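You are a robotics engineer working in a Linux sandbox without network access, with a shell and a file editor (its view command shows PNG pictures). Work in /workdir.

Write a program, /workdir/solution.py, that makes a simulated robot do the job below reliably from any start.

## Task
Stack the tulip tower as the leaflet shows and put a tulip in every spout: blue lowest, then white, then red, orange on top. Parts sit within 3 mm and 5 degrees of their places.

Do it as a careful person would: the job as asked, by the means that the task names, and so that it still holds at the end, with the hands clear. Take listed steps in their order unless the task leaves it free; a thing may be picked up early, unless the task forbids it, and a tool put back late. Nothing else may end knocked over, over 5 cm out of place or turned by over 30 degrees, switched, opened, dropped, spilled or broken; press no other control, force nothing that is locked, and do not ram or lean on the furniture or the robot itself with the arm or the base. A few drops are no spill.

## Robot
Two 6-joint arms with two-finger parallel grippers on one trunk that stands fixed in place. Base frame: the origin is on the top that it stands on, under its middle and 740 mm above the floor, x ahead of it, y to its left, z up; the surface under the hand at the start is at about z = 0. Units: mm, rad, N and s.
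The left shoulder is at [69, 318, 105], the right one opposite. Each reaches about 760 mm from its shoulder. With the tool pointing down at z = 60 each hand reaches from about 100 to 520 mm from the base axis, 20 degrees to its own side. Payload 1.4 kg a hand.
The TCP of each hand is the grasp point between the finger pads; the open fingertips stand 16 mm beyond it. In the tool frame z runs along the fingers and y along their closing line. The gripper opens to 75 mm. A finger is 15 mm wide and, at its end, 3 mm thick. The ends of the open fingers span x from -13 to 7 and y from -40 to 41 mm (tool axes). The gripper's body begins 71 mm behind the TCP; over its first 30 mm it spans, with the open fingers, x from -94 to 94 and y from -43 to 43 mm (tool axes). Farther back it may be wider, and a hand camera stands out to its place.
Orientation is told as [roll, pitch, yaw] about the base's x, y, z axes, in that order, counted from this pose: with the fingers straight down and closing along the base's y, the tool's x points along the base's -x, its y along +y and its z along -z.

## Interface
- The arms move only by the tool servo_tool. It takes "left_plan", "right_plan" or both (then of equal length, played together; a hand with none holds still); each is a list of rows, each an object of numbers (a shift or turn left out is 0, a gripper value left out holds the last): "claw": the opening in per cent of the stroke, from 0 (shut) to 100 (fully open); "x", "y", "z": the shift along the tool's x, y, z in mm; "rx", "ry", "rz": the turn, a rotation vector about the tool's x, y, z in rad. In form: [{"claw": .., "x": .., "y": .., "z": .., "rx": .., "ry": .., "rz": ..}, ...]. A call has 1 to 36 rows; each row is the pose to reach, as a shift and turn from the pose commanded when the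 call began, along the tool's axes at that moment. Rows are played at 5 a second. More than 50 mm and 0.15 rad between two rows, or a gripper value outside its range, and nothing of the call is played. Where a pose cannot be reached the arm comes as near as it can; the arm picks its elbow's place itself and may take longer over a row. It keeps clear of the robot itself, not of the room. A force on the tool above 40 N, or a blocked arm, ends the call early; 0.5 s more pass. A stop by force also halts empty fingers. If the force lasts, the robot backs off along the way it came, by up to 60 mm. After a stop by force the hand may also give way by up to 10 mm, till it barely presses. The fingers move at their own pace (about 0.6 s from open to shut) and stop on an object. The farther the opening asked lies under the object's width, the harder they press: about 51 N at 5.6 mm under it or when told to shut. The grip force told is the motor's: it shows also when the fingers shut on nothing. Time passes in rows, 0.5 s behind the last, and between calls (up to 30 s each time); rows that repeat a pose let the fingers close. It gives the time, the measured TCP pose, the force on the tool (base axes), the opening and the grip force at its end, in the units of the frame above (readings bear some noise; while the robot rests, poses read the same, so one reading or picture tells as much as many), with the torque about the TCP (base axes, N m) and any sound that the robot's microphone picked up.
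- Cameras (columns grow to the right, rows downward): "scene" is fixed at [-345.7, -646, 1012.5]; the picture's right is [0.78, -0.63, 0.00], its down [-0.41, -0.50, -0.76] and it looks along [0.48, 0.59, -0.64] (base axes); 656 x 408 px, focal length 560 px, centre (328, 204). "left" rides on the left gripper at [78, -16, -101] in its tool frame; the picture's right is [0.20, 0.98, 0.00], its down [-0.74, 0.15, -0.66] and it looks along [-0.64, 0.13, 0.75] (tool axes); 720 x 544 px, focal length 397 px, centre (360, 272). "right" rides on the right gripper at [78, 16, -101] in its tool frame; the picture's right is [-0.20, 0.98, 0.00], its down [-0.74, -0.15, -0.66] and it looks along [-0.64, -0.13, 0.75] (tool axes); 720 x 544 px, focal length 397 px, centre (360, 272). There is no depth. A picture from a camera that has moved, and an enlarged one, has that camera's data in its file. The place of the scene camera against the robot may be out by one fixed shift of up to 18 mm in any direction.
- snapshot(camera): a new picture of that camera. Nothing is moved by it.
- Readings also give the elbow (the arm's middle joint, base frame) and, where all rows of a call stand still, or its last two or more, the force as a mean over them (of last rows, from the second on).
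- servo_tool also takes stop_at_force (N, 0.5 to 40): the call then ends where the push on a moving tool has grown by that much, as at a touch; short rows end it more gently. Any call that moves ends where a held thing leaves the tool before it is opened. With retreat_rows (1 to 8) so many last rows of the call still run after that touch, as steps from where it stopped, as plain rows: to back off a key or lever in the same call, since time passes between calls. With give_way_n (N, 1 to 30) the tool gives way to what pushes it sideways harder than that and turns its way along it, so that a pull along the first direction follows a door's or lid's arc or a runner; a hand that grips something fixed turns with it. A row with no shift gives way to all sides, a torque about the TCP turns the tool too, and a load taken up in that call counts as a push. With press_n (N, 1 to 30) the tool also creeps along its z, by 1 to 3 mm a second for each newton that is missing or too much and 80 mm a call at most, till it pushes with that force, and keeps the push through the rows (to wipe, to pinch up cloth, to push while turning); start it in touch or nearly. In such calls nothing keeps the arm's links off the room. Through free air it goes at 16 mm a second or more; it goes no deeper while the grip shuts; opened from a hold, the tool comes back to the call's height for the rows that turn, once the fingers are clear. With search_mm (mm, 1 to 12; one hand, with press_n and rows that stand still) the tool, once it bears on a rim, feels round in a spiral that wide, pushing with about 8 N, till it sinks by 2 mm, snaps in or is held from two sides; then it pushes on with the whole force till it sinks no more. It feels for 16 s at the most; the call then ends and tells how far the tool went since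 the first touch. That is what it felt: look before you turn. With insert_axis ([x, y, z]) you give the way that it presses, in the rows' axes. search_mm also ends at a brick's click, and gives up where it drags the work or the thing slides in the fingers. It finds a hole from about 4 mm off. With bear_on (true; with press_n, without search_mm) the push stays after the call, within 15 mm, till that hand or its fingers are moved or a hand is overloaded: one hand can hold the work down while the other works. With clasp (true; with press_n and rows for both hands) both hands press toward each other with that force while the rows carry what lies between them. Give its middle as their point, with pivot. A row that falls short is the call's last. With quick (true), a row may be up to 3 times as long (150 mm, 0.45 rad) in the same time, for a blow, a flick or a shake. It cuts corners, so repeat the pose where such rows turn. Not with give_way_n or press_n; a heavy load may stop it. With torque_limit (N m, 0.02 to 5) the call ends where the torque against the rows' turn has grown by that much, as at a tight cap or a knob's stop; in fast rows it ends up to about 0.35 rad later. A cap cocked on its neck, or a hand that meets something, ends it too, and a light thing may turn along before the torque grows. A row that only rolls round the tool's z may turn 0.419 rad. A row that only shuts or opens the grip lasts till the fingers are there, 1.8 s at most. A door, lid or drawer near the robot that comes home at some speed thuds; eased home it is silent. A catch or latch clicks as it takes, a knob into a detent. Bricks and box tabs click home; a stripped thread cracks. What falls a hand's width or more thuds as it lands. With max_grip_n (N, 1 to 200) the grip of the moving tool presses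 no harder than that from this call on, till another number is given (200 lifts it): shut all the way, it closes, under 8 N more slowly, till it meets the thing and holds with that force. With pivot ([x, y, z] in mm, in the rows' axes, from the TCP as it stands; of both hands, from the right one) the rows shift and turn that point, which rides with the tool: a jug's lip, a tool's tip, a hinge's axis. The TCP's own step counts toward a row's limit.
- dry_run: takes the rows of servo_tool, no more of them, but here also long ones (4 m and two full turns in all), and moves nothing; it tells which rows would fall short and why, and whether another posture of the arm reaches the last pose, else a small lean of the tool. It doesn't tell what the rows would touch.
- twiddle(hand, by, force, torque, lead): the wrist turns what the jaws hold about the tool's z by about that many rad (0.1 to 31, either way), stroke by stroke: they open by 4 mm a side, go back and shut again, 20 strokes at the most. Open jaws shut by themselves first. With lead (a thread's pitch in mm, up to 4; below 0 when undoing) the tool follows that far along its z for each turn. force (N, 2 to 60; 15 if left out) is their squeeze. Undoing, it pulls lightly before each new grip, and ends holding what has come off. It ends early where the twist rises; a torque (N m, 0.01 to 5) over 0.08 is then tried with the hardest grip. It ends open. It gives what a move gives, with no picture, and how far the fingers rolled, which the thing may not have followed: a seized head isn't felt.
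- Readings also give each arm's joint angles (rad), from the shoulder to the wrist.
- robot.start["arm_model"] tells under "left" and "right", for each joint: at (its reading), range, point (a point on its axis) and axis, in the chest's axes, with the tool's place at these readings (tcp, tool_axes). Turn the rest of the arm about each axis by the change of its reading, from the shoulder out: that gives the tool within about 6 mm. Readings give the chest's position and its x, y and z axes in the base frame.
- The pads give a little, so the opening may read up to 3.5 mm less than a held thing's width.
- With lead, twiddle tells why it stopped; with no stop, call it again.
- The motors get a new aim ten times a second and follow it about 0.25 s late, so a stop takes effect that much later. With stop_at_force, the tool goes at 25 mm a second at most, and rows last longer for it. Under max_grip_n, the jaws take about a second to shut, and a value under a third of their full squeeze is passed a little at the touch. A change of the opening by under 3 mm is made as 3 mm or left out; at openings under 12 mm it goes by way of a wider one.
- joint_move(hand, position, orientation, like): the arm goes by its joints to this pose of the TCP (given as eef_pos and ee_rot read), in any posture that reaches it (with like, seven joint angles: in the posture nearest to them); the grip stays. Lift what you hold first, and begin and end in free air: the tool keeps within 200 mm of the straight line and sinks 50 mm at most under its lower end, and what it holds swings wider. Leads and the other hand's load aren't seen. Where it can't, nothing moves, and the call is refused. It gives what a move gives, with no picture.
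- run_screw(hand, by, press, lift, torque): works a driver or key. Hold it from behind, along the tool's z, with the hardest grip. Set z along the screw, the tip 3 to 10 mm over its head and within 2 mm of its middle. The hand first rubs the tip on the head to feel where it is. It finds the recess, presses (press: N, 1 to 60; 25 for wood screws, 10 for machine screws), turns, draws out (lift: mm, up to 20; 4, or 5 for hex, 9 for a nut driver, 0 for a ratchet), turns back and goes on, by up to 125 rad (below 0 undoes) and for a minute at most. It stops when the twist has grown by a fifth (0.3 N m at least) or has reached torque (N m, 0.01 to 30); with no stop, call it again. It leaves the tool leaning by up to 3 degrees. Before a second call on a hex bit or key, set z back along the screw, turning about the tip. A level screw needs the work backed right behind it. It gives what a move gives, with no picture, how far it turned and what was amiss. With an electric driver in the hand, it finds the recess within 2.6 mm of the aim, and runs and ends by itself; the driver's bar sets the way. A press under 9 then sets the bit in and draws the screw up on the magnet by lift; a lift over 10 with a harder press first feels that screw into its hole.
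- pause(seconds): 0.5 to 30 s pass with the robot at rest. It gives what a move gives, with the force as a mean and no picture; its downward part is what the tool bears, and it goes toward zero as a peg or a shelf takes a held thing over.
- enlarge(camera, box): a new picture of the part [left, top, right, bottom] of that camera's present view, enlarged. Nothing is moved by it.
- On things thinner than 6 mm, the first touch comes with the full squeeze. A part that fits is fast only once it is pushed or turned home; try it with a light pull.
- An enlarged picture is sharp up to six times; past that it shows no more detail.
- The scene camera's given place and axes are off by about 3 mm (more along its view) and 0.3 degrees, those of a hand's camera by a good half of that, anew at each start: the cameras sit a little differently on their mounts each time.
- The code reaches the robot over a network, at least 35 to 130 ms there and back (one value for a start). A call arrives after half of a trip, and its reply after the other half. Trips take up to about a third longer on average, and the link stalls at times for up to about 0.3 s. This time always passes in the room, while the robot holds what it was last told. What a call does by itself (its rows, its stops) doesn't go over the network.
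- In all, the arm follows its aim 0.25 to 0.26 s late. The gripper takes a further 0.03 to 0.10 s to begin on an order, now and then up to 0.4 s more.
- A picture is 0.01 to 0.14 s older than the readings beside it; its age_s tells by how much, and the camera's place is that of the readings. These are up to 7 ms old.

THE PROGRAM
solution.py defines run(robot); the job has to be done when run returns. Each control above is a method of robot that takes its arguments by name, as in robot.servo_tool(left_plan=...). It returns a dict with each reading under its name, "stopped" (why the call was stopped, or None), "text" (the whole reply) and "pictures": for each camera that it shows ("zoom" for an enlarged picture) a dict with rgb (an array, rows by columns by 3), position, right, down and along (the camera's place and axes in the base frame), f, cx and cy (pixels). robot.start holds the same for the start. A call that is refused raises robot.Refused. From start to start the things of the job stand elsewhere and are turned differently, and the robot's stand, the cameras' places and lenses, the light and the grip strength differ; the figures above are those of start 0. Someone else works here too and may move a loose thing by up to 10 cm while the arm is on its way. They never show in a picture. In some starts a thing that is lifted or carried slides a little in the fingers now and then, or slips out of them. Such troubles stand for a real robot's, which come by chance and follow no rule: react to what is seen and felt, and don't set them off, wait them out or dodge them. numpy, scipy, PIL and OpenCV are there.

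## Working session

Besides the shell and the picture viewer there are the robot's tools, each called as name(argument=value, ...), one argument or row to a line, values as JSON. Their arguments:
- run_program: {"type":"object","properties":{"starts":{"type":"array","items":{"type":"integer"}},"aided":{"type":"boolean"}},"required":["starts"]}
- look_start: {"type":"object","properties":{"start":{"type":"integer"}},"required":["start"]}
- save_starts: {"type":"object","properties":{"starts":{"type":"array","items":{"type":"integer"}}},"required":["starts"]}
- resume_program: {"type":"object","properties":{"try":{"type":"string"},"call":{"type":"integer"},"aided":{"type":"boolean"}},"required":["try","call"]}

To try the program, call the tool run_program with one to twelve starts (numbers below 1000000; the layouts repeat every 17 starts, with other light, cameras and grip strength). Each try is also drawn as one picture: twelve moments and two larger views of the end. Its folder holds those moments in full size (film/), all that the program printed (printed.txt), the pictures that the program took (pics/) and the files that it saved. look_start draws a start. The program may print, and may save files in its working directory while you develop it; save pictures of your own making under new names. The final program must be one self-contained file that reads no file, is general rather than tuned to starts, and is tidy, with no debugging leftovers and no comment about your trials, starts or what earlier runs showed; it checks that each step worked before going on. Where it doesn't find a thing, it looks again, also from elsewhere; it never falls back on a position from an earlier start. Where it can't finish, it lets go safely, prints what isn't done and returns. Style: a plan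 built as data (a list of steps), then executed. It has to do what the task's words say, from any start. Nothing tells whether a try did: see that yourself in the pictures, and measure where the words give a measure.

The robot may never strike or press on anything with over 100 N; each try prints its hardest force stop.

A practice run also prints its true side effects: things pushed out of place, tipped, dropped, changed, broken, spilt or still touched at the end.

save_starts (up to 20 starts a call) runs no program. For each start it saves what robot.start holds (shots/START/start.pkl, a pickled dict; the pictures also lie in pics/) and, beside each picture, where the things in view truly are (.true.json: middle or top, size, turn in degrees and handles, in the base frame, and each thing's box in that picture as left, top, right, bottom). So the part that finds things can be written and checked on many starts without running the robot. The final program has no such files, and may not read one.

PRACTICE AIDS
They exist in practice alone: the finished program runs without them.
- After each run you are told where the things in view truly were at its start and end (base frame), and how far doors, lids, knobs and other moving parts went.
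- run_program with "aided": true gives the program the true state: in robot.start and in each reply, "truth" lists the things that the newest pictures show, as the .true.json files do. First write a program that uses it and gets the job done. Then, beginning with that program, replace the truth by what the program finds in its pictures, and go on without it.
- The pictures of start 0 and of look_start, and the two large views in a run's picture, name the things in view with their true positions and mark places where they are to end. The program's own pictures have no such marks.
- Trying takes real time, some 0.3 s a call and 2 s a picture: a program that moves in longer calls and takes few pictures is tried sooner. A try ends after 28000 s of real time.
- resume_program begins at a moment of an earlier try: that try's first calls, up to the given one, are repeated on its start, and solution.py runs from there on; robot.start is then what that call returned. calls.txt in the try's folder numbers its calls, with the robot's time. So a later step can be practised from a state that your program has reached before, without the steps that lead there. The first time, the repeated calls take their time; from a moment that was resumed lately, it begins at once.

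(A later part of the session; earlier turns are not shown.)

View /tmp/a.png

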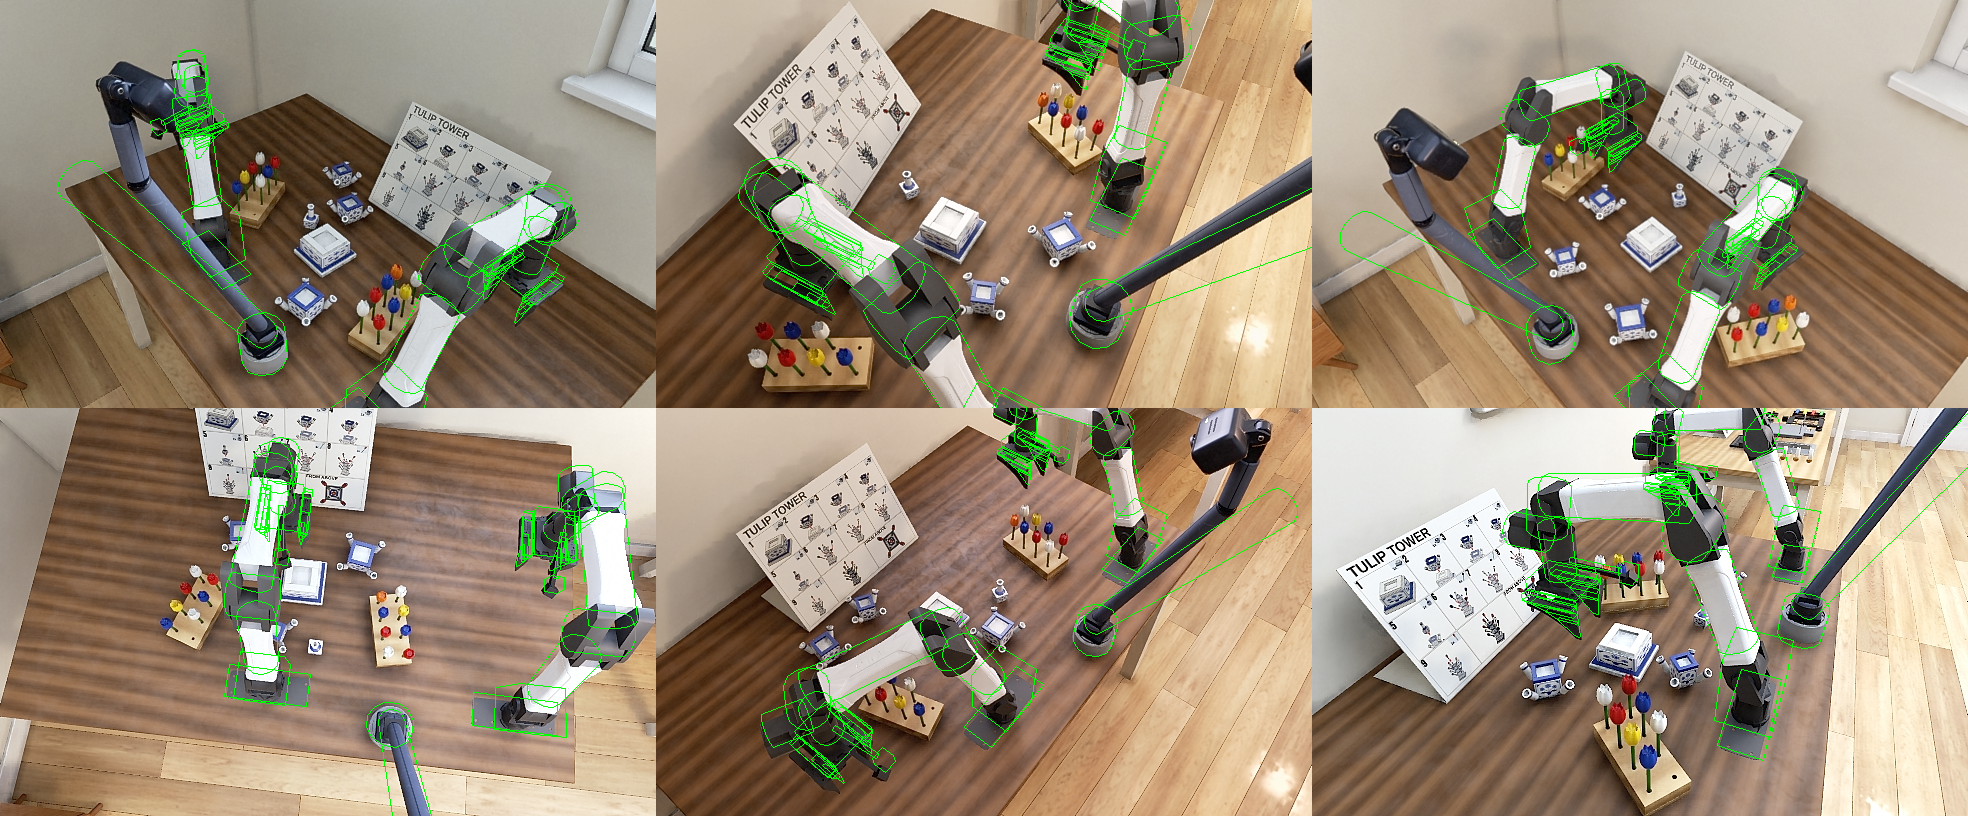

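```bash
cd /workdir; ls; ls dev; wc -l dev/p*.py; cat dev/p1_geometry.py dev/p2_shapes.py
```

```text
dev
mont.py
pics
runs
shots
solution.py
start0
cal0.py
cal1.py
cal2.py
cal3.py
cal4.py
dv.py
err0.pkl
err1.py
err17.pkl
err2.py
g1.py
g2.py
g3.py
g4.py
kin0.py
p1_geometry.py
p2_shapes.py
p3_parts.py
p4_vision.py
p5_kinematics.py
par.pkl
   92 dev/p1_geometry.py
  156 dev/p2_shapes.py
   81 dev/p3_parts.py
  249 dev/p4_vision.py
  116 dev/p5_kinematics.py
  694 total
import itertools
from dataclasses import dataclass, field

import cv2
import numpy as np
from scipy import ndimage
from scipy.spatial import ConvexHull
from scipy.spatial.transform import Rotation

# ---------------------------------------------------------------- geometry (mm, rad, 4 x 4 poses)

EX, EY, EZ = np.eye(3)
DEG = np.pi / 180


def unit(v):
    v = np.asarray(v, float)
    return v / np.maximum(np.linalg.norm(v, axis=-1, keepdims=True), 1e-9)


def norm(v):
    return np.linalg.norm(v, axis=-1)


def rot(vector):
    return Rotation.from_rotvec(np.asarray(vector, float)).as_matrix()


def rotvec(matrix):
    return Rotation.from_matrix(matrix).as_rotvec()


def frame(position=(0, 0, 0), turn=np.eye(3)):
    position, turn = np.asarray(position, float), np.asarray(turn, float)
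    pose = np.zeros(np.broadcast_shapes(position.shape[:-1], turn.shape[:-2]) + (4, 4))
    pose[..., :3, :3], pose[..., :3, 3], pose[..., 3, 3] = turn, position, 1
    return pose


def spin(vector):
    return frame(turn=rot(vector))


def inv(pose):
    back = np.swapaxes(pose[..., :3, :3], -1, -2)
    return frame(-(back @ pose[..., :3, 3:])[..., 0], back)


def place(pose, points):
    return np.asarray(points, float) @ pose[:3, :3].T + pose[:3, 3]


def shifted(pose, by):
    return frame(by) @ pose


def nudged(pose, step, centre):
    """The pose turned by step[3:] about a centre and shifted by step[:3]."""
    return frame(centre + step[:3]) @ spin(step[3:]) @ frame(-centre) @ pose


def offset(start, end, centre):
    """The step with which nudged() takes start to end."""
    change = end @ inv(start)
    return np.r_[place(change, centre) - centre, rotvec(change[:3, :3])]


def turn_between(a, b):
    a, b = unit(a), unit(b)
    return unit(np.cross(a, b)) * np.arctan2(norm(np.cross(a, b)), a @ b)


def angle_between(a, b):
    return np.arccos(np.clip(np.sum(unit(a) * unit(b), -1), -1, 1))


def along(position, axis):
    """A frame at a position with its z along an axis."""
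    return frame(position, rot(turn_between(EZ, axis)) if unit(axis)[2] > -0.999 else rot(EX * np.pi))


def blend(start, end, share):
    step = offset(start, end, start[:3, 3])
    return nudged(start, step * share, start[:3, 3])


def ring(count):
    angle = (np.arange(count) + 0.5) * 2 * np.pi / count
    return np.c_[np.cos(angle), np.sin(angle), np.zeros(count)]


QUARTERS = [spin(EZ * k * np.pi / 2) for k in range(4)]


# ---------------------------------------------------------------- shapes: convex solids and their edges

OTHER, WHITE, BLUE, GREEN, RED, ORANGE, YELLOW, BEECH, BLACK, PAINTED = range(10)
PLANES = 16
PETALS = ring(6)[:, :2]
HALF_MOTIF = [[(0.5, 1), (0.37, 1), (0.5, 0.845)], [(0.5, 0), (0.37, 0), (0.5, 0.135)],
              [(0.4, 0.307), (0.222, 0.382), (0.044, 0.278), (0.246, 0.235)], PETALS * (0.103, 0.142) + (0.28, 0.605)]
MOTIF = (HALF_MOTIF + [np.multiply(outline, (-1, 1)) for outline in HALF_MOTIF]
         + [[(-0.106, 0.265), (0.106, 0.265), (0.064, 0.052), (-0.064, 0.052)], PETALS * (0.133, 0.183) + (0, 0.775)])


class Shape:
    """Convex solids for sight lines and clearance, their visible edges, and beads (spheres) that fill them."""

    def __init__(self, spacing=2.0):
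        self.spacing = spacing
        self.planes, self.corners, self.paints = [], [], []
        self.marks, self.limbs, self.beads = [], [], []

    def hull(self, corners, paint):
        corners = np.asarray(corners, float)
        planes = np.unique(ConvexHull(corners).equations.round(5), axis=0)
        self.planes.append(np.resize(planes, (PLANES, 4)))
        self.corners.append(corners)
        self.paints.append(paint)

    def count(self, length):
        return max(1, round(length / self.spacing))

    def line(self, start, end, towards=(0, 0, 0), facing=(0, 0, 0)):
        """A straight edge. A painted one has its blue side towards, on a face that looks along facing."""
        start, end = np.asarray(start, float), np.asarray(end, float)
        count = self.count(norm(end - start))
        for share in (np.arange(count) + 0.5) / count:
            self.marks.append(np.r_[start + share * (end - start), unit(end - start), towards, facing])

    def circle(self, pose, radius):
        for out in ring(self.count(2 * np.pi * radius)):
            self.marks.append(np.r_[place(pose, out * radius), pose[:3, :3] @ np.cross(EZ, out), np.zeros(6)])

    def box(self, low, high, paint, pose=np.eye(4), bevel=0.0):
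        corners = np.array(list(itertools.product(*zip(low, high))), float)
        self.hull(place(pose, corners), paint)
        if bevel is not None:
            inner = place(pose, corners - np.sign(corners - corners.mean(0)) * bevel)
            for i, bit in itertools.product(range(8), (1, 2, 4)):
                if not i & bit:
                    self.line(inner[i], inner[i | bit])

    def string(self, start, end, radius, step=None):
        count = int(np.ceil(norm(np.subtract(end, start)) / (step or max(1.3 * radius, 6)))) + 1
        self.beads += [np.r_[point, radius] for point in np.linspace(start, end, count)]

    def foot(self, width, height):
        """A square plug with a chamfered end."""
        low, high = (width / 2 - 1.6) * np.array([1, 1, 0]), width / 2 * np.array([1, 1, 0])
        self.hull([place(quarter, p) for quarter in QUARTERS for p in (low, high + 1.7 * EZ, high + height * EZ)], WHITE)
        for quarter, turned in zip(QUARTERS, QUARTERS[1:] + QUARTERS[:1]):
            for corner in (low, high + 1.7 * EZ):
                self.line(place(quarter, corner), place(turned, corner))
            self.line(place(quarter, high + 1.7 * EZ), place(quarter, high + height * EZ))

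    def block(self, width, foot, top, paint, bevel=0.0):
        self.box((-width / 2, -width / 2, foot), (width / 2, width / 2, top), paint, bevel=bevel)

    def rim(self, width, hollow, foot, top, paint, bevel=0.0):
        """Four walls round a square recess."""
        for quarter in QUARTERS:
            self.box((hollow / 2, -width / 2, foot), (width / 2, width / 2, top), paint, quarter, None)
            for half in (width / 2 - bevel, hollow / 2 + bevel):
                for a, b in (((-half, top - bevel), (half, top - bevel)), ((-half, foot), (half, foot)),
                             ((half, foot), (half, top - bevel))):
                    self.line(place(quarter, (half, *a)), place(quarter, (half, *b)))

    def lathe(self, pose, profile, circles=(), outlined=True):
        """A turned body from rows of (height, radius, paint up to the next row)."""
        for (z0, r0, paint), (z1, r1, _) in zip(profile, profile[1:]):
            self.hull(place(pose, np.r_[ring(12) * r0 + EZ * z0, ring(12) * r1 + EZ * z1]), paint)
            count = self.count(z1 - z0) if outlined else 0
            for share in (np.arange(count) + 0.5) / max(count, 1):
                self.limbs.append(np.r_[place(pose, EZ * (z0 + share * (z1 - z0))), pose[:3, 2],
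                                        r0 + share * (r1 - r0), (r1 - r0) / (z1 - z0)])
        for height, radius in circles:
            self.circle(pose @ frame(EZ * height), radius)

    def decorate(self, width, span, foot, top):
        """The blue motif, span wide, on the four sides of a block."""
        for quarter, outline in itertools.product(QUARTERS, MOTIF):
            points = place(quarter, [(width / 2, u * span, foot + v * (top - foot)) for u, v in outline])
            for a, b in zip(points, np.roll(points, -1, 0)):
                inward = np.cross(quarter[:3, 0], unit(b - a))
                self.line(a, b, inward * np.sign(inward @ (points.mean(0) - a)), quarter[:3, 0])

    def done(self):
        self.planes, self.paints = np.array(self.planes), np.array(self.paints)
        self.centres = np.array([(c.min(0) + c.max(0)) / 2 for c in self.corners])
        self.radii = np.array([norm(c - m).max() for c, m in zip(self.corners, self.centres)])
        self.marks, self.limbs = np.reshape(self.marks, (-1, 12)), np.reshape(self.limbs, (-1, 8))
        self.beads = np.reshape(self.beads, (-1, 4))
        self.vertices = np.concatenate(self.corners)
        self.middle = (self.vertices.min(0) + self.vertices.max(0)) / 2
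        self.reach = norm(self.vertices - self.middle).max()
        return self

    def edges(self, eye):
        """Rows of (point, tangent, blue side, face normal) with the outlines as seen from eye."""
        centre, axis, radius, slope = self.limbs[:, :3], self.limbs[:, 3:6], self.limbs[:, 6], self.limbs[:, 7]
        height = np.sum((eye - centre) * axis, 1)
        across = eye - centre - height[:, None] * axis
        cos = np.clip((radius + slope * height) / np.maximum(norm(across), 1e-6), -1, 1)[:, None]
        rows = [self.marks]
        for side in (1, -1):
            out = cos * unit(across) + side * np.sqrt(1 - cos ** 2) * np.cross(axis, unit(across))
            tangent = unit(axis + slope[:, None] * out) * (abs(cos) < 0.97)
            rows.append(np.c_[centre + radius[:, None] * out, tangent, np.zeros((len(out), 6))])
        return np.concatenate(rows)


class Solids:
    """Shapes at their poses, gathered for ray casts and distances."""

    def __init__(self, placed):
        placed = list(placed)
        planes = [np.zeros((0, PLANES, 4))] + [shape.planes @ inv(pose) for shape, pose in placed]
        self.planes = np.concatenate(planes).astype(np.float32)
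        self.centres = np.concatenate([np.zeros((0, 3))] + [place(pose, shape.centres) for shape, pose in placed])
        self.radii = np.concatenate([[]] + [shape.radii for shape, _ in placed])
        self.paints = np.concatenate([[]] + [shape.paints for shape, _ in placed]).astype(int)

    def cast(self, eye, rays, shrink=0.0):
        """Distance to the first solid along each unit ray (inf for none), and its number (-1)."""
        to = self.centres - eye
        ray, solid = np.nonzero(np.maximum(rays @ to.T, 0) ** 2 >= np.sum(to ** 2, 1) - self.radii ** 2)
        start = (self.planes @ np.r_[eye, 1].astype(np.float32))[solid] + np.float32(shrink)
        rate = (self.planes[solid, :, :3] @ rays[ray, :, None].astype(np.float32))[..., 0]
        cut = -start / np.where(abs(rate) < 1e-7, 1e-7, rate)
        enter = np.where(rate <= -1e-7, cut, 0).max(1, initial=0)
        leave = np.where(rate > -1e-7, cut, np.inf).min(1, initial=np.inf)
        hits = np.flatnonzero(enter < leave)
        hits = hits[np.argsort(-enter[hits])]
        depth, which = np.full(len(rays), np.inf), np.full(len(rays), -1)
        depth[ray[hits]], which[ray[hits]] = enter[hits], solid[hits]
        return depth, which

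    def distance(self, points, most):
        """Distance from each point to the nearest solid, no more than most."""
        squares = np.sum(points ** 2, 1)[:, None] - 2 * points @ self.centres.T + np.sum(self.centres ** 2, 1)
        point, solid = np.nonzero(squares < (self.radii + most) ** 2)
        gaps = (self.planes[solid, :, :3] @ points[point, :, None].astype(np.float32))[..., 0]
        gaps = (gaps + self.planes[solid, :, 3]).max(1, initial=-np.inf)
        gaps = np.maximum(gaps, np.sqrt(np.maximum(squares[point, solid], 0)) - self.radii[solid])
        nearest = np.full(len(points), float(most))
        np.minimum.at(nearest, point, gaps)
        return nearest
```

```bash
cd /workdir; cat dev/p3_parts.py dev/p4_vision.py
```

```text
# ---------------------------------------------------------------- the things of the job; origins are at their feet

SPOUT_LEAN = 35 * DEG
SPOUT = [(-36, 4, WHITE), (-32, 7.2, WHITE), (-8.9, 7.2, BLUE), (-5.4, 7.2, WHITE), (0, 8.7, WHITE)]
SPOUT_CIRCLES = [(-8.9, 7.2), (-5.4, 7.2), (0, 8.7), (0, 6.2)]


def spout_frames(width):
    """The mouths of a tier's spouts, z pointing out of them."""
    mouth = frame((width / np.sqrt(2) + 21.1, 0, 45.9), rot(EY * SPOUT_LEAN))
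    return [quarter @ spin(EZ * np.pi / 4) @ mouth for quarter in QUARTERS]


def tier_shape(width, foot, hollow):
    shape = Shape()
    shape.foot(foot, 9)
    shape.block(width, 9, 50.8, PAINTED, 0.3)
    shape.decorate(width, 0.809 * width, 13.6, 45.3)
    shape.rim(width + 0.5, hollow, 50.8, 58, BLUE, 0.2)
    for mouth in spout_frames(width):
        shape.lathe(mouth, SPOUT, SPOUT_CIRCLES)
        shape.string(place(mouth, -29 * EZ), place(mouth, -5 * EZ), 9)
    for quarter in QUARTERS:
        shape.string(place(quarter, (width / 2 - 11, width / 2 - 11, 12)),
                     place(quarter, (width / 2 - 11, width / 2 - 11, 48)), 14)
    return shape.done()


def plinth_shape():
    shape = Shape(3.0)
    shape.block(114.3, 0, 13, WHITE, 0.5)
    shape.block(105.9, 13, 15.5, BLUE, 0.2)
    shape.block(90, 15.5, 51.8, PAINTED, 0.5)
    shape.decorate(90, 73, 20.1, 47.5)
    shape.rim(79.2, 45.4, 51.8, 60, WHITE, 0.4)
    return shape.done()


def spire_shape():
    shape = Shape(1.2)
    shape.foot(25.8, 7.6)
    shape.block(33.3, 7.6, 29.8, PAINTED, 0.4)
    shape.decorate(33.3, 26.8, 10.3, 27.5)
    neck = [(29.8, 13.6, BLUE), (36.3, 7.25, WHITE), (61.1, 7.25, BLUE), (64.8, 7.25, WHITE), (70, 8.6, WHITE)]
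    shape.lathe(np.eye(4), neck, [row[:2] for row in neck] + [(70, 6)])
    shape.string(40 * EZ, 64 * EZ, 9)
    shape.string(17 * EZ, 17 * EZ, 22)
    return shape.done()


TULIP_HEAD = [(83, 3.5), (84.5, 7.5), (87, 9.5), (91, 11.2), (96, 12), (101, 11.9), (107, 11)]
TULIP_MIDDLE, TULIP_TOP = 98, 115
RACK_HOLES = [np.array([x, y, 8.5]) for x in (-23, 23) for y in (-69, -23, 23, 69)]
RACK_DEPTH = 23.5


def add_tulip(shape, pose, paint, outlined=True):
    shape.lathe(pose, [(0, 1.4, GREEN), (1.6, 2.7, GREEN), (83, 2.7, GREEN)], [(0, 1.2)])
    shape.lathe(pose, [(*row, paint) for row in TULIP_HEAD], outlined=outlined)
    shape.lathe(pose, [(107, 11, BLACK), (TULIP_TOP, 9.5, BLACK)], outlined=False)


def tulip_shape(paint):
    shape = Shape(1.5)
    add_tulip(shape, np.eye(4), paint)
    shape.string(3 * EZ, 80 * EZ, 3.5, 7)
    shape.string(94 * EZ, 105 * EZ, 12)
    return shape.done()


def rack_shape(filled=False):
    """The holder alone, or with tulips of no known colour in all its holes."""
    shape = Shape(3.0)
    shape.box((-42.4, -88.3, 0), (42.4, 88.3, 32), BEECH, bevel=0.3)
    for hole in RACK_HOLES:
        shape.circle(frame(hole + RACK_DEPTH * EZ), 3.6)
        if filled:
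            add_tulip(shape, frame(hole), BLACK, False)
    return shape.done()


# ---------------------------------------------------------------- vision: fitting shapes to pictures

def ramp(value, low, high):
    return np.clip((value - low) / (high - low), 0, 1)


def spread(shift, turn):
    """A covariance from standard deviations in mm and degrees."""
    return np.diag(np.r_[np.broadcast_to(shift, 3), np.broadcast_to(turn, 3) * DEG] ** 2)


@dataclass(eq=False)
class Body:
    """A pose on a parent. Its doubt is a covariance of steps about the pivot, in the parent's axes."""
    local: np.ndarray
    doubt: np.ndarray = None
    shape: Shape = None
    pivot: np.ndarray = None
    parent: "Body" = None

    @property
    def pose(self):
        return self.local if self.parent is None else self.parent.pose @ self.local

    @property
    def anchor(self):
        return place(self.local, self.shape.middle if self.pivot is None else self.pivot)

    @property
    def centre(self):
        return place(self.pose, self.shape.middle)

    def chain(self):
        """Itself and its parents, as far as they are in doubt."""
        return ([] if self.doubt is None else [self]) + (self.parent.chain() if self.parent else [])

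    def lever(self, points):
        """The shift of each point for a step of this body."""
        base = np.eye(4) if self.parent is None else self.parent.pose
        arms = place(inv(base), points) - self.anchor
        turns = np.cross(np.eye(3), arms[:, None]).transpose(0, 2, 1)
        return base[:3, :3] @ np.concatenate([np.broadcast_to(np.eye(3), turns.shape), turns], 2)


def camera_pose(picture):
    axes = np.array([picture[name] for name in ("right", "down", "along")], float).T
    return frame(picture["position"], rot(rotvec(axes)))


class View:
    """A picture, its camera, and for each pixel how well it fits each paint."""

    def __init__(self, picture, camera=None, white=(1, 1, 1), blockers=()):
        self.f, self.centre = picture["f"], np.array([picture["cx"], picture["cy"]]) - 0.5
        self.camera = camera or Body(camera_pose(picture), pivot=np.zeros(3))
        self.blockers = list(blockers)
        self.rgb = np.asarray(picture["rgb"], np.float32) / np.asarray(white, np.float32)
        self.size = np.array(self.rgb.shape[1::-1])
        red, green, blue = cv2.split(cv2.GaussianBlur(self.rgb, (0, 0), 0.8))
        light = (red + green + blue) / 3 + 12
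        cool, leafy = (blue - red) / light, (green - (red + blue) / 2) / light
        self.tones = cv2.merge([np.log(light), cool * 0.9, leafy * 1.2])
        hue = (green - blue) / np.maximum(red - blue, 1)
        warm = ramp(-cool, 0.5, 0.9)
        paint = [np.ones_like(light)] * 10
        paint[WHITE] = ramp(-abs(cool), -0.5, -0.22) * ramp(light, 45, 85)
        paint[BLUE] = ramp(cool, 0.1, 0.4)
        paint[GREEN] = ramp((green - np.maximum(red, blue)) / light, -0.02, 0.18)
        paint[RED] = warm * ramp(-hue, -0.2, -0.1)
        paint[ORANGE] = ramp(-cool, 0.8, 1.2) * ramp(hue, 0.1, 0.2) * ramp(-hue, -0.62, -0.5)
        paint[YELLOW] = ramp(-cool, 0.8, 1.1) * ramp(hue, 0.55, 0.68)
        paint[BEECH] = ramp(-cool, 0.15, 0.35) * ramp(hue, 0.35, 0.48)
        paint[BLACK] = ramp(-light, -110, -60) * ramp(-abs(cool), -0.45, -0.25)
        paint[PAINTED] = np.maximum(paint[WHITE], 0.7 * paint[BLUE])
        self.paint = np.array(paint)

    @property
    def pose(self):
        return self.camera.pose

    @property
    def eye(self):
        return self.pose[:3, 3]

    def project(self, points):
        local = (points - self.eye) @ self.pose[:3, :3]
        return local[..., :2] / np.maximum(local[..., 2:], 1) * self.f + self.centre

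    def rays(self, pixels):
        return unit(np.c_[(pixels - self.centre) / self.f, np.ones(len(pixels))] @ self.pose[:3, :3].T)

    def shows(self, pixels, margin=2):
        return np.all((pixels >= margin) & (pixels < self.size - margin), -1)

    def paint_at(self, paints, pixels):
        x, y = np.moveaxis(np.clip(np.rint(pixels).astype(int), 0, self.size - 1), -1, 0)
        return self.paint[paints, y, x]

    def agreement(self, edges, pixels, gap):
        """How well the paints on the two sides of pixels (edges by any number) are those expected."""
        step = edges.normals[:, None] * gap
        first, second = edges.paints[:, :1], edges.paints[:, 1:]
        a, b = self.paint_at(first, pixels - step), self.paint_at(second, pixels + step)
        spill_a = self.paint_at(first, pixels + step) * (first != OTHER)
        spill_b = self.paint_at(second, pixels - step) * (second != OTHER)
        spill = np.where((first == OTHER) | (second == OTHER), spill_a + spill_b, spill_a * spill_b)
        return a * b * (1 - 0.75 * spill) * self.shows(pixels)


class Edges:
    """The edge points of a shape that a view can see, with the paints expected on their two sides."""

    def __init__(self, view, shape, pose, solids, most=500):
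        rows = shape.edges(place(inv(pose), view.eye))
        points = place(pose, rows[:, :3])
        tangents, towards, facing = (rows[:, k:k + 3] @ pose[:3, :3].T for k in (3, 6, 9))
        sight, pixels = unit(points - view.eye), view.project(points)
        painted = norm(facing) > 0
        keep = np.flatnonzero(view.shows(pixels, -0.15 * view.size[1]) & (norm(np.cross(sight, tangents)) > 0.25)
                              & (~painted | (np.sum(sight * facing, 1) < -0.25)))
        if len(keep) > 3 * most:
            keep = keep[np.sort(np.argsort(keep * 0.618034 % 1)[:3 * most])]
        points, pixels, painted = points[keep], pixels[keep], painted[keep]
        normals = unit(view.project(points + 0.1 * tangents[keep]) - pixels)[:, ::-1] * [-1, 1]
        normals[np.sum((view.project(points + 0.1 * towards[keep]) - pixels) * normals, 1) < 0] *= -1
        depth = norm(points - view.eye)
        gap = normals * np.maximum(1.1 * view.f / depth, 0.7)[:, None]
        hit, which = solids.cast(view.eye, view.rays(np.r_[pixels - gap, pixels + gap]))
        hit, which = hit.reshape(2, -1).T - depth[:, None], which.reshape(2, -1).T
        paints = np.where(which < 0, OTHER, solids.paints[which])
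        paints[painted] = WHITE, BLUE
        plain = np.where(paints == PAINTED, WHITE, paints)
        alike = plain[:, 0] == plain[:, 1]
        clear = solids.cast(view.eye, unit(points - view.eye), 0.7)[0] > depth - 0.3
        seen = clear & (hit.max(1) > -4) & (hit.min(1) > -9) & (hit.min(1) < 6) & (plain != BLACK).all(1)
        seen = np.flatnonzero(seen)
        seen = seen[np.sort(np.argsort(seen * 0.618034 % 1)[:most])]
        self.rows, self.points, self.pixels, self.normals = keep[seen], points[seen], pixels[seen], normals[seen]
        self.paints, self.weights = paints[seen], np.where(alike, 0.3, 1.0)[seen]
        self.scale = view.f / np.median(depth) if len(depth) else 1.0

    def pull(self, view):
        """Pixels along each normal for a shift of its point."""
        local = (self.points - view.eye) @ view.pose[:3, :3]
        pull = np.c_[self.normals, -np.sum(self.normals * local[:, :2], 1) / local[:, 2]] * view.f / local[:, 2:]
        return pull @ view.pose[:3, :3].T

    def profile(self, view, reach, step):
        """The evidence for each edge at offsets along its normal."""
        offsets = np.arange(-reach - step, reach + 1.5 * step, step)
        pixels = (self.pixels[:, None] + self.normals[:, None] * offsets[:, None]).astype(np.float32)
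        aside = (self.normals[:, None, ::-1] * [1.2, -1.2]).astype(np.float32)
        tones = sum(cv2.remap(view.tones, pixels + k * aside, None, cv2.INTER_LINEAR, borderMode=cv2.BORDER_REPLICATE)
                    for k in (-1, 0, 1)) / 3
        change = norm(tones[:, 2:] - tones[:, :-2]) / min(step, 1.5)
        peak = change / (ndimage.maximum_filter1d(change, 2 * round(1.5 / step) + 1) + 1e-6)
        strength = change ** 2 / (change ** 2 + 0.15 ** 2) * peak ** 6
        gap = max(1.8, step, min(0.7 * self.scale, 3))
        return offsets[1:-1], strength * (0.04 + 0.96 * view.agreement(self, pixels[:, 1:-1], gap))


def match(view, edges, blur):
    """For each edge: the offset to the picture's edge within about blur pixels, and the trust in it."""
    offsets, evidence = edges.profile(view, 2.5 * blur + 1, max(0.5, blur / 5))
    near = evidence * np.exp(-0.5 * (offsets / blur) ** 2)
    sharp = near ** 2 + 1e-12
    return sharp @ offsets / sharp.sum(1), near.max(1)


def best_shift(view, groups, reach):
    """The shift in the picture, up to reach pixels, that lays the edges best on its paints."""
    step = max(reach / 16, 1.5)
    line = np.arange(-reach, reach + step / 2, step)
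    grid = np.array([(x, y) for x in line for y in line if np.hypot(x, y) <= reach + step / 2])
    score = sum(edges.weights @ view.agreement(edges, edges.pixels[:, None] + grid, 1.2 * step) for edges in groups)
    score = score * (1 - 0.15 * (norm(grid) / reach) ** 2)
    return grid[score.argmax()]


class Fit:
    """Moves the doubtful bodies and cameras till the shapes lie on the pictures' edges.

    Sightings are pairs of a view and the bodies to look for in it. With search (mm), each view is first
    searched that far.
    """

    def __init__(self, sightings, blurs=(6, 4, 3, 2, 1.5, 1.5), search=0.0):
        free = dict.fromkeys(link for view, bodies in sightings for body in (view.camera, *bodies)
                             for link in body.chain())
        self.slots = {body: slice(6 * k, 6 * k + 6) for k, body in enumerate(free)}
        self.before = {body: (body.local, body.doubt) for body in free}
        self.found = {}
        for blur in ([None] if search else []) + list(blurs):
            normal, pull = np.zeros((6 * len(free),) * 2), np.zeros(6 * len(free))
            for body, slot in self.slots.items():
                normal[slot, slot] = np.linalg.inv(body.doubt)
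                pull[slot] = normal[slot, slot] @ offset(body.local, self.before[body][0], body.anchor)
            for view, bodies in sightings:
                for rows, gaps, weights in self.measure(view, bodies, blur, search):
                    normal += rows.T @ (rows * weights[:, None])
                    pull += rows.T @ (weights * gaps)
            self.doubt = np.linalg.inv(normal)
            for body, slot in self.slots.items():
                body.local = nudged(body.local, self.doubt[slot] @ pull, body.anchor)
        for body, slot in self.slots.items():
            body.doubt = self.doubt[slot, slot]

    def measure(self, view, bodies, blur, search):
        solids = Solids([(body.shape, body.pose) for body in bodies] + view.blockers)
        most = (360 if len(bodies) < 3 else 180) // (1 if blur else 2)
        groups = {body: Edges(view, body.shape, body.pose, solids, most) for body in bodies}
        self.found.update({(view, body): (0, 0) for body in bodies})
        groups = {body: edges for body, edges in groups.items() if len(edges.points)}
        if groups and not blur:
            shift = best_shift(view, groups.values(), search * max(edges.scale for edges in groups.values()))
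        for body, edges in groups.items():
            gaps, trust = match(view, edges, blur) if blur else (edges.normals @ shift, 1.0)
            expected = edges.weights * view.shows(edges.pixels)
            self.found[view, body] = expected.sum(), np.sum(expected * trust)
            rows = (edges.pull(view)[:, None] @ self.relative(body, view.camera, edges.points))[:, 0]
            yield rows, gaps, expected * trust / (2 + (0.5 * edges.scale) ** 2 + ((blur or 6) - 1.5) ** 2)

    def relative(self, body, other, points):
        """The shift of points of one body against another, for steps of all that is fitted."""
        rows = np.zeros((len(points), 3, 6 * len(self.slots)))
        for owner, sign in ((body, 1), (other, -1)):
            for link in owner.chain():
                if link in self.slots:
                    rows[..., self.slots[link]] += sign * link.lever(points)
        return rows

    def doubt_between(self, body, other, point):
        rows = self.relative(body, other, point[None])[0]
        return rows @ self.doubt @ rows.T

    def expected(self, body=None, view=None):
        """How many edges should show, of one body or in one view if given."""
        return sum(n for (v, b), (n, _) in self.found.items() if body in (None, b) and view in (None, v))

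    def share(self, body=None, view=None):
        """The share of those edges that do show."""
        seen = sum(n for (v, b), (_, n) in self.found.items() if body in (None, b) and view in (None, v))
        return seen / (self.expected(body, view) + 5)

    def undo(self):
        for body, (local, doubt) in self.before.items():
            body.local, body.doubt = local, doubt
```

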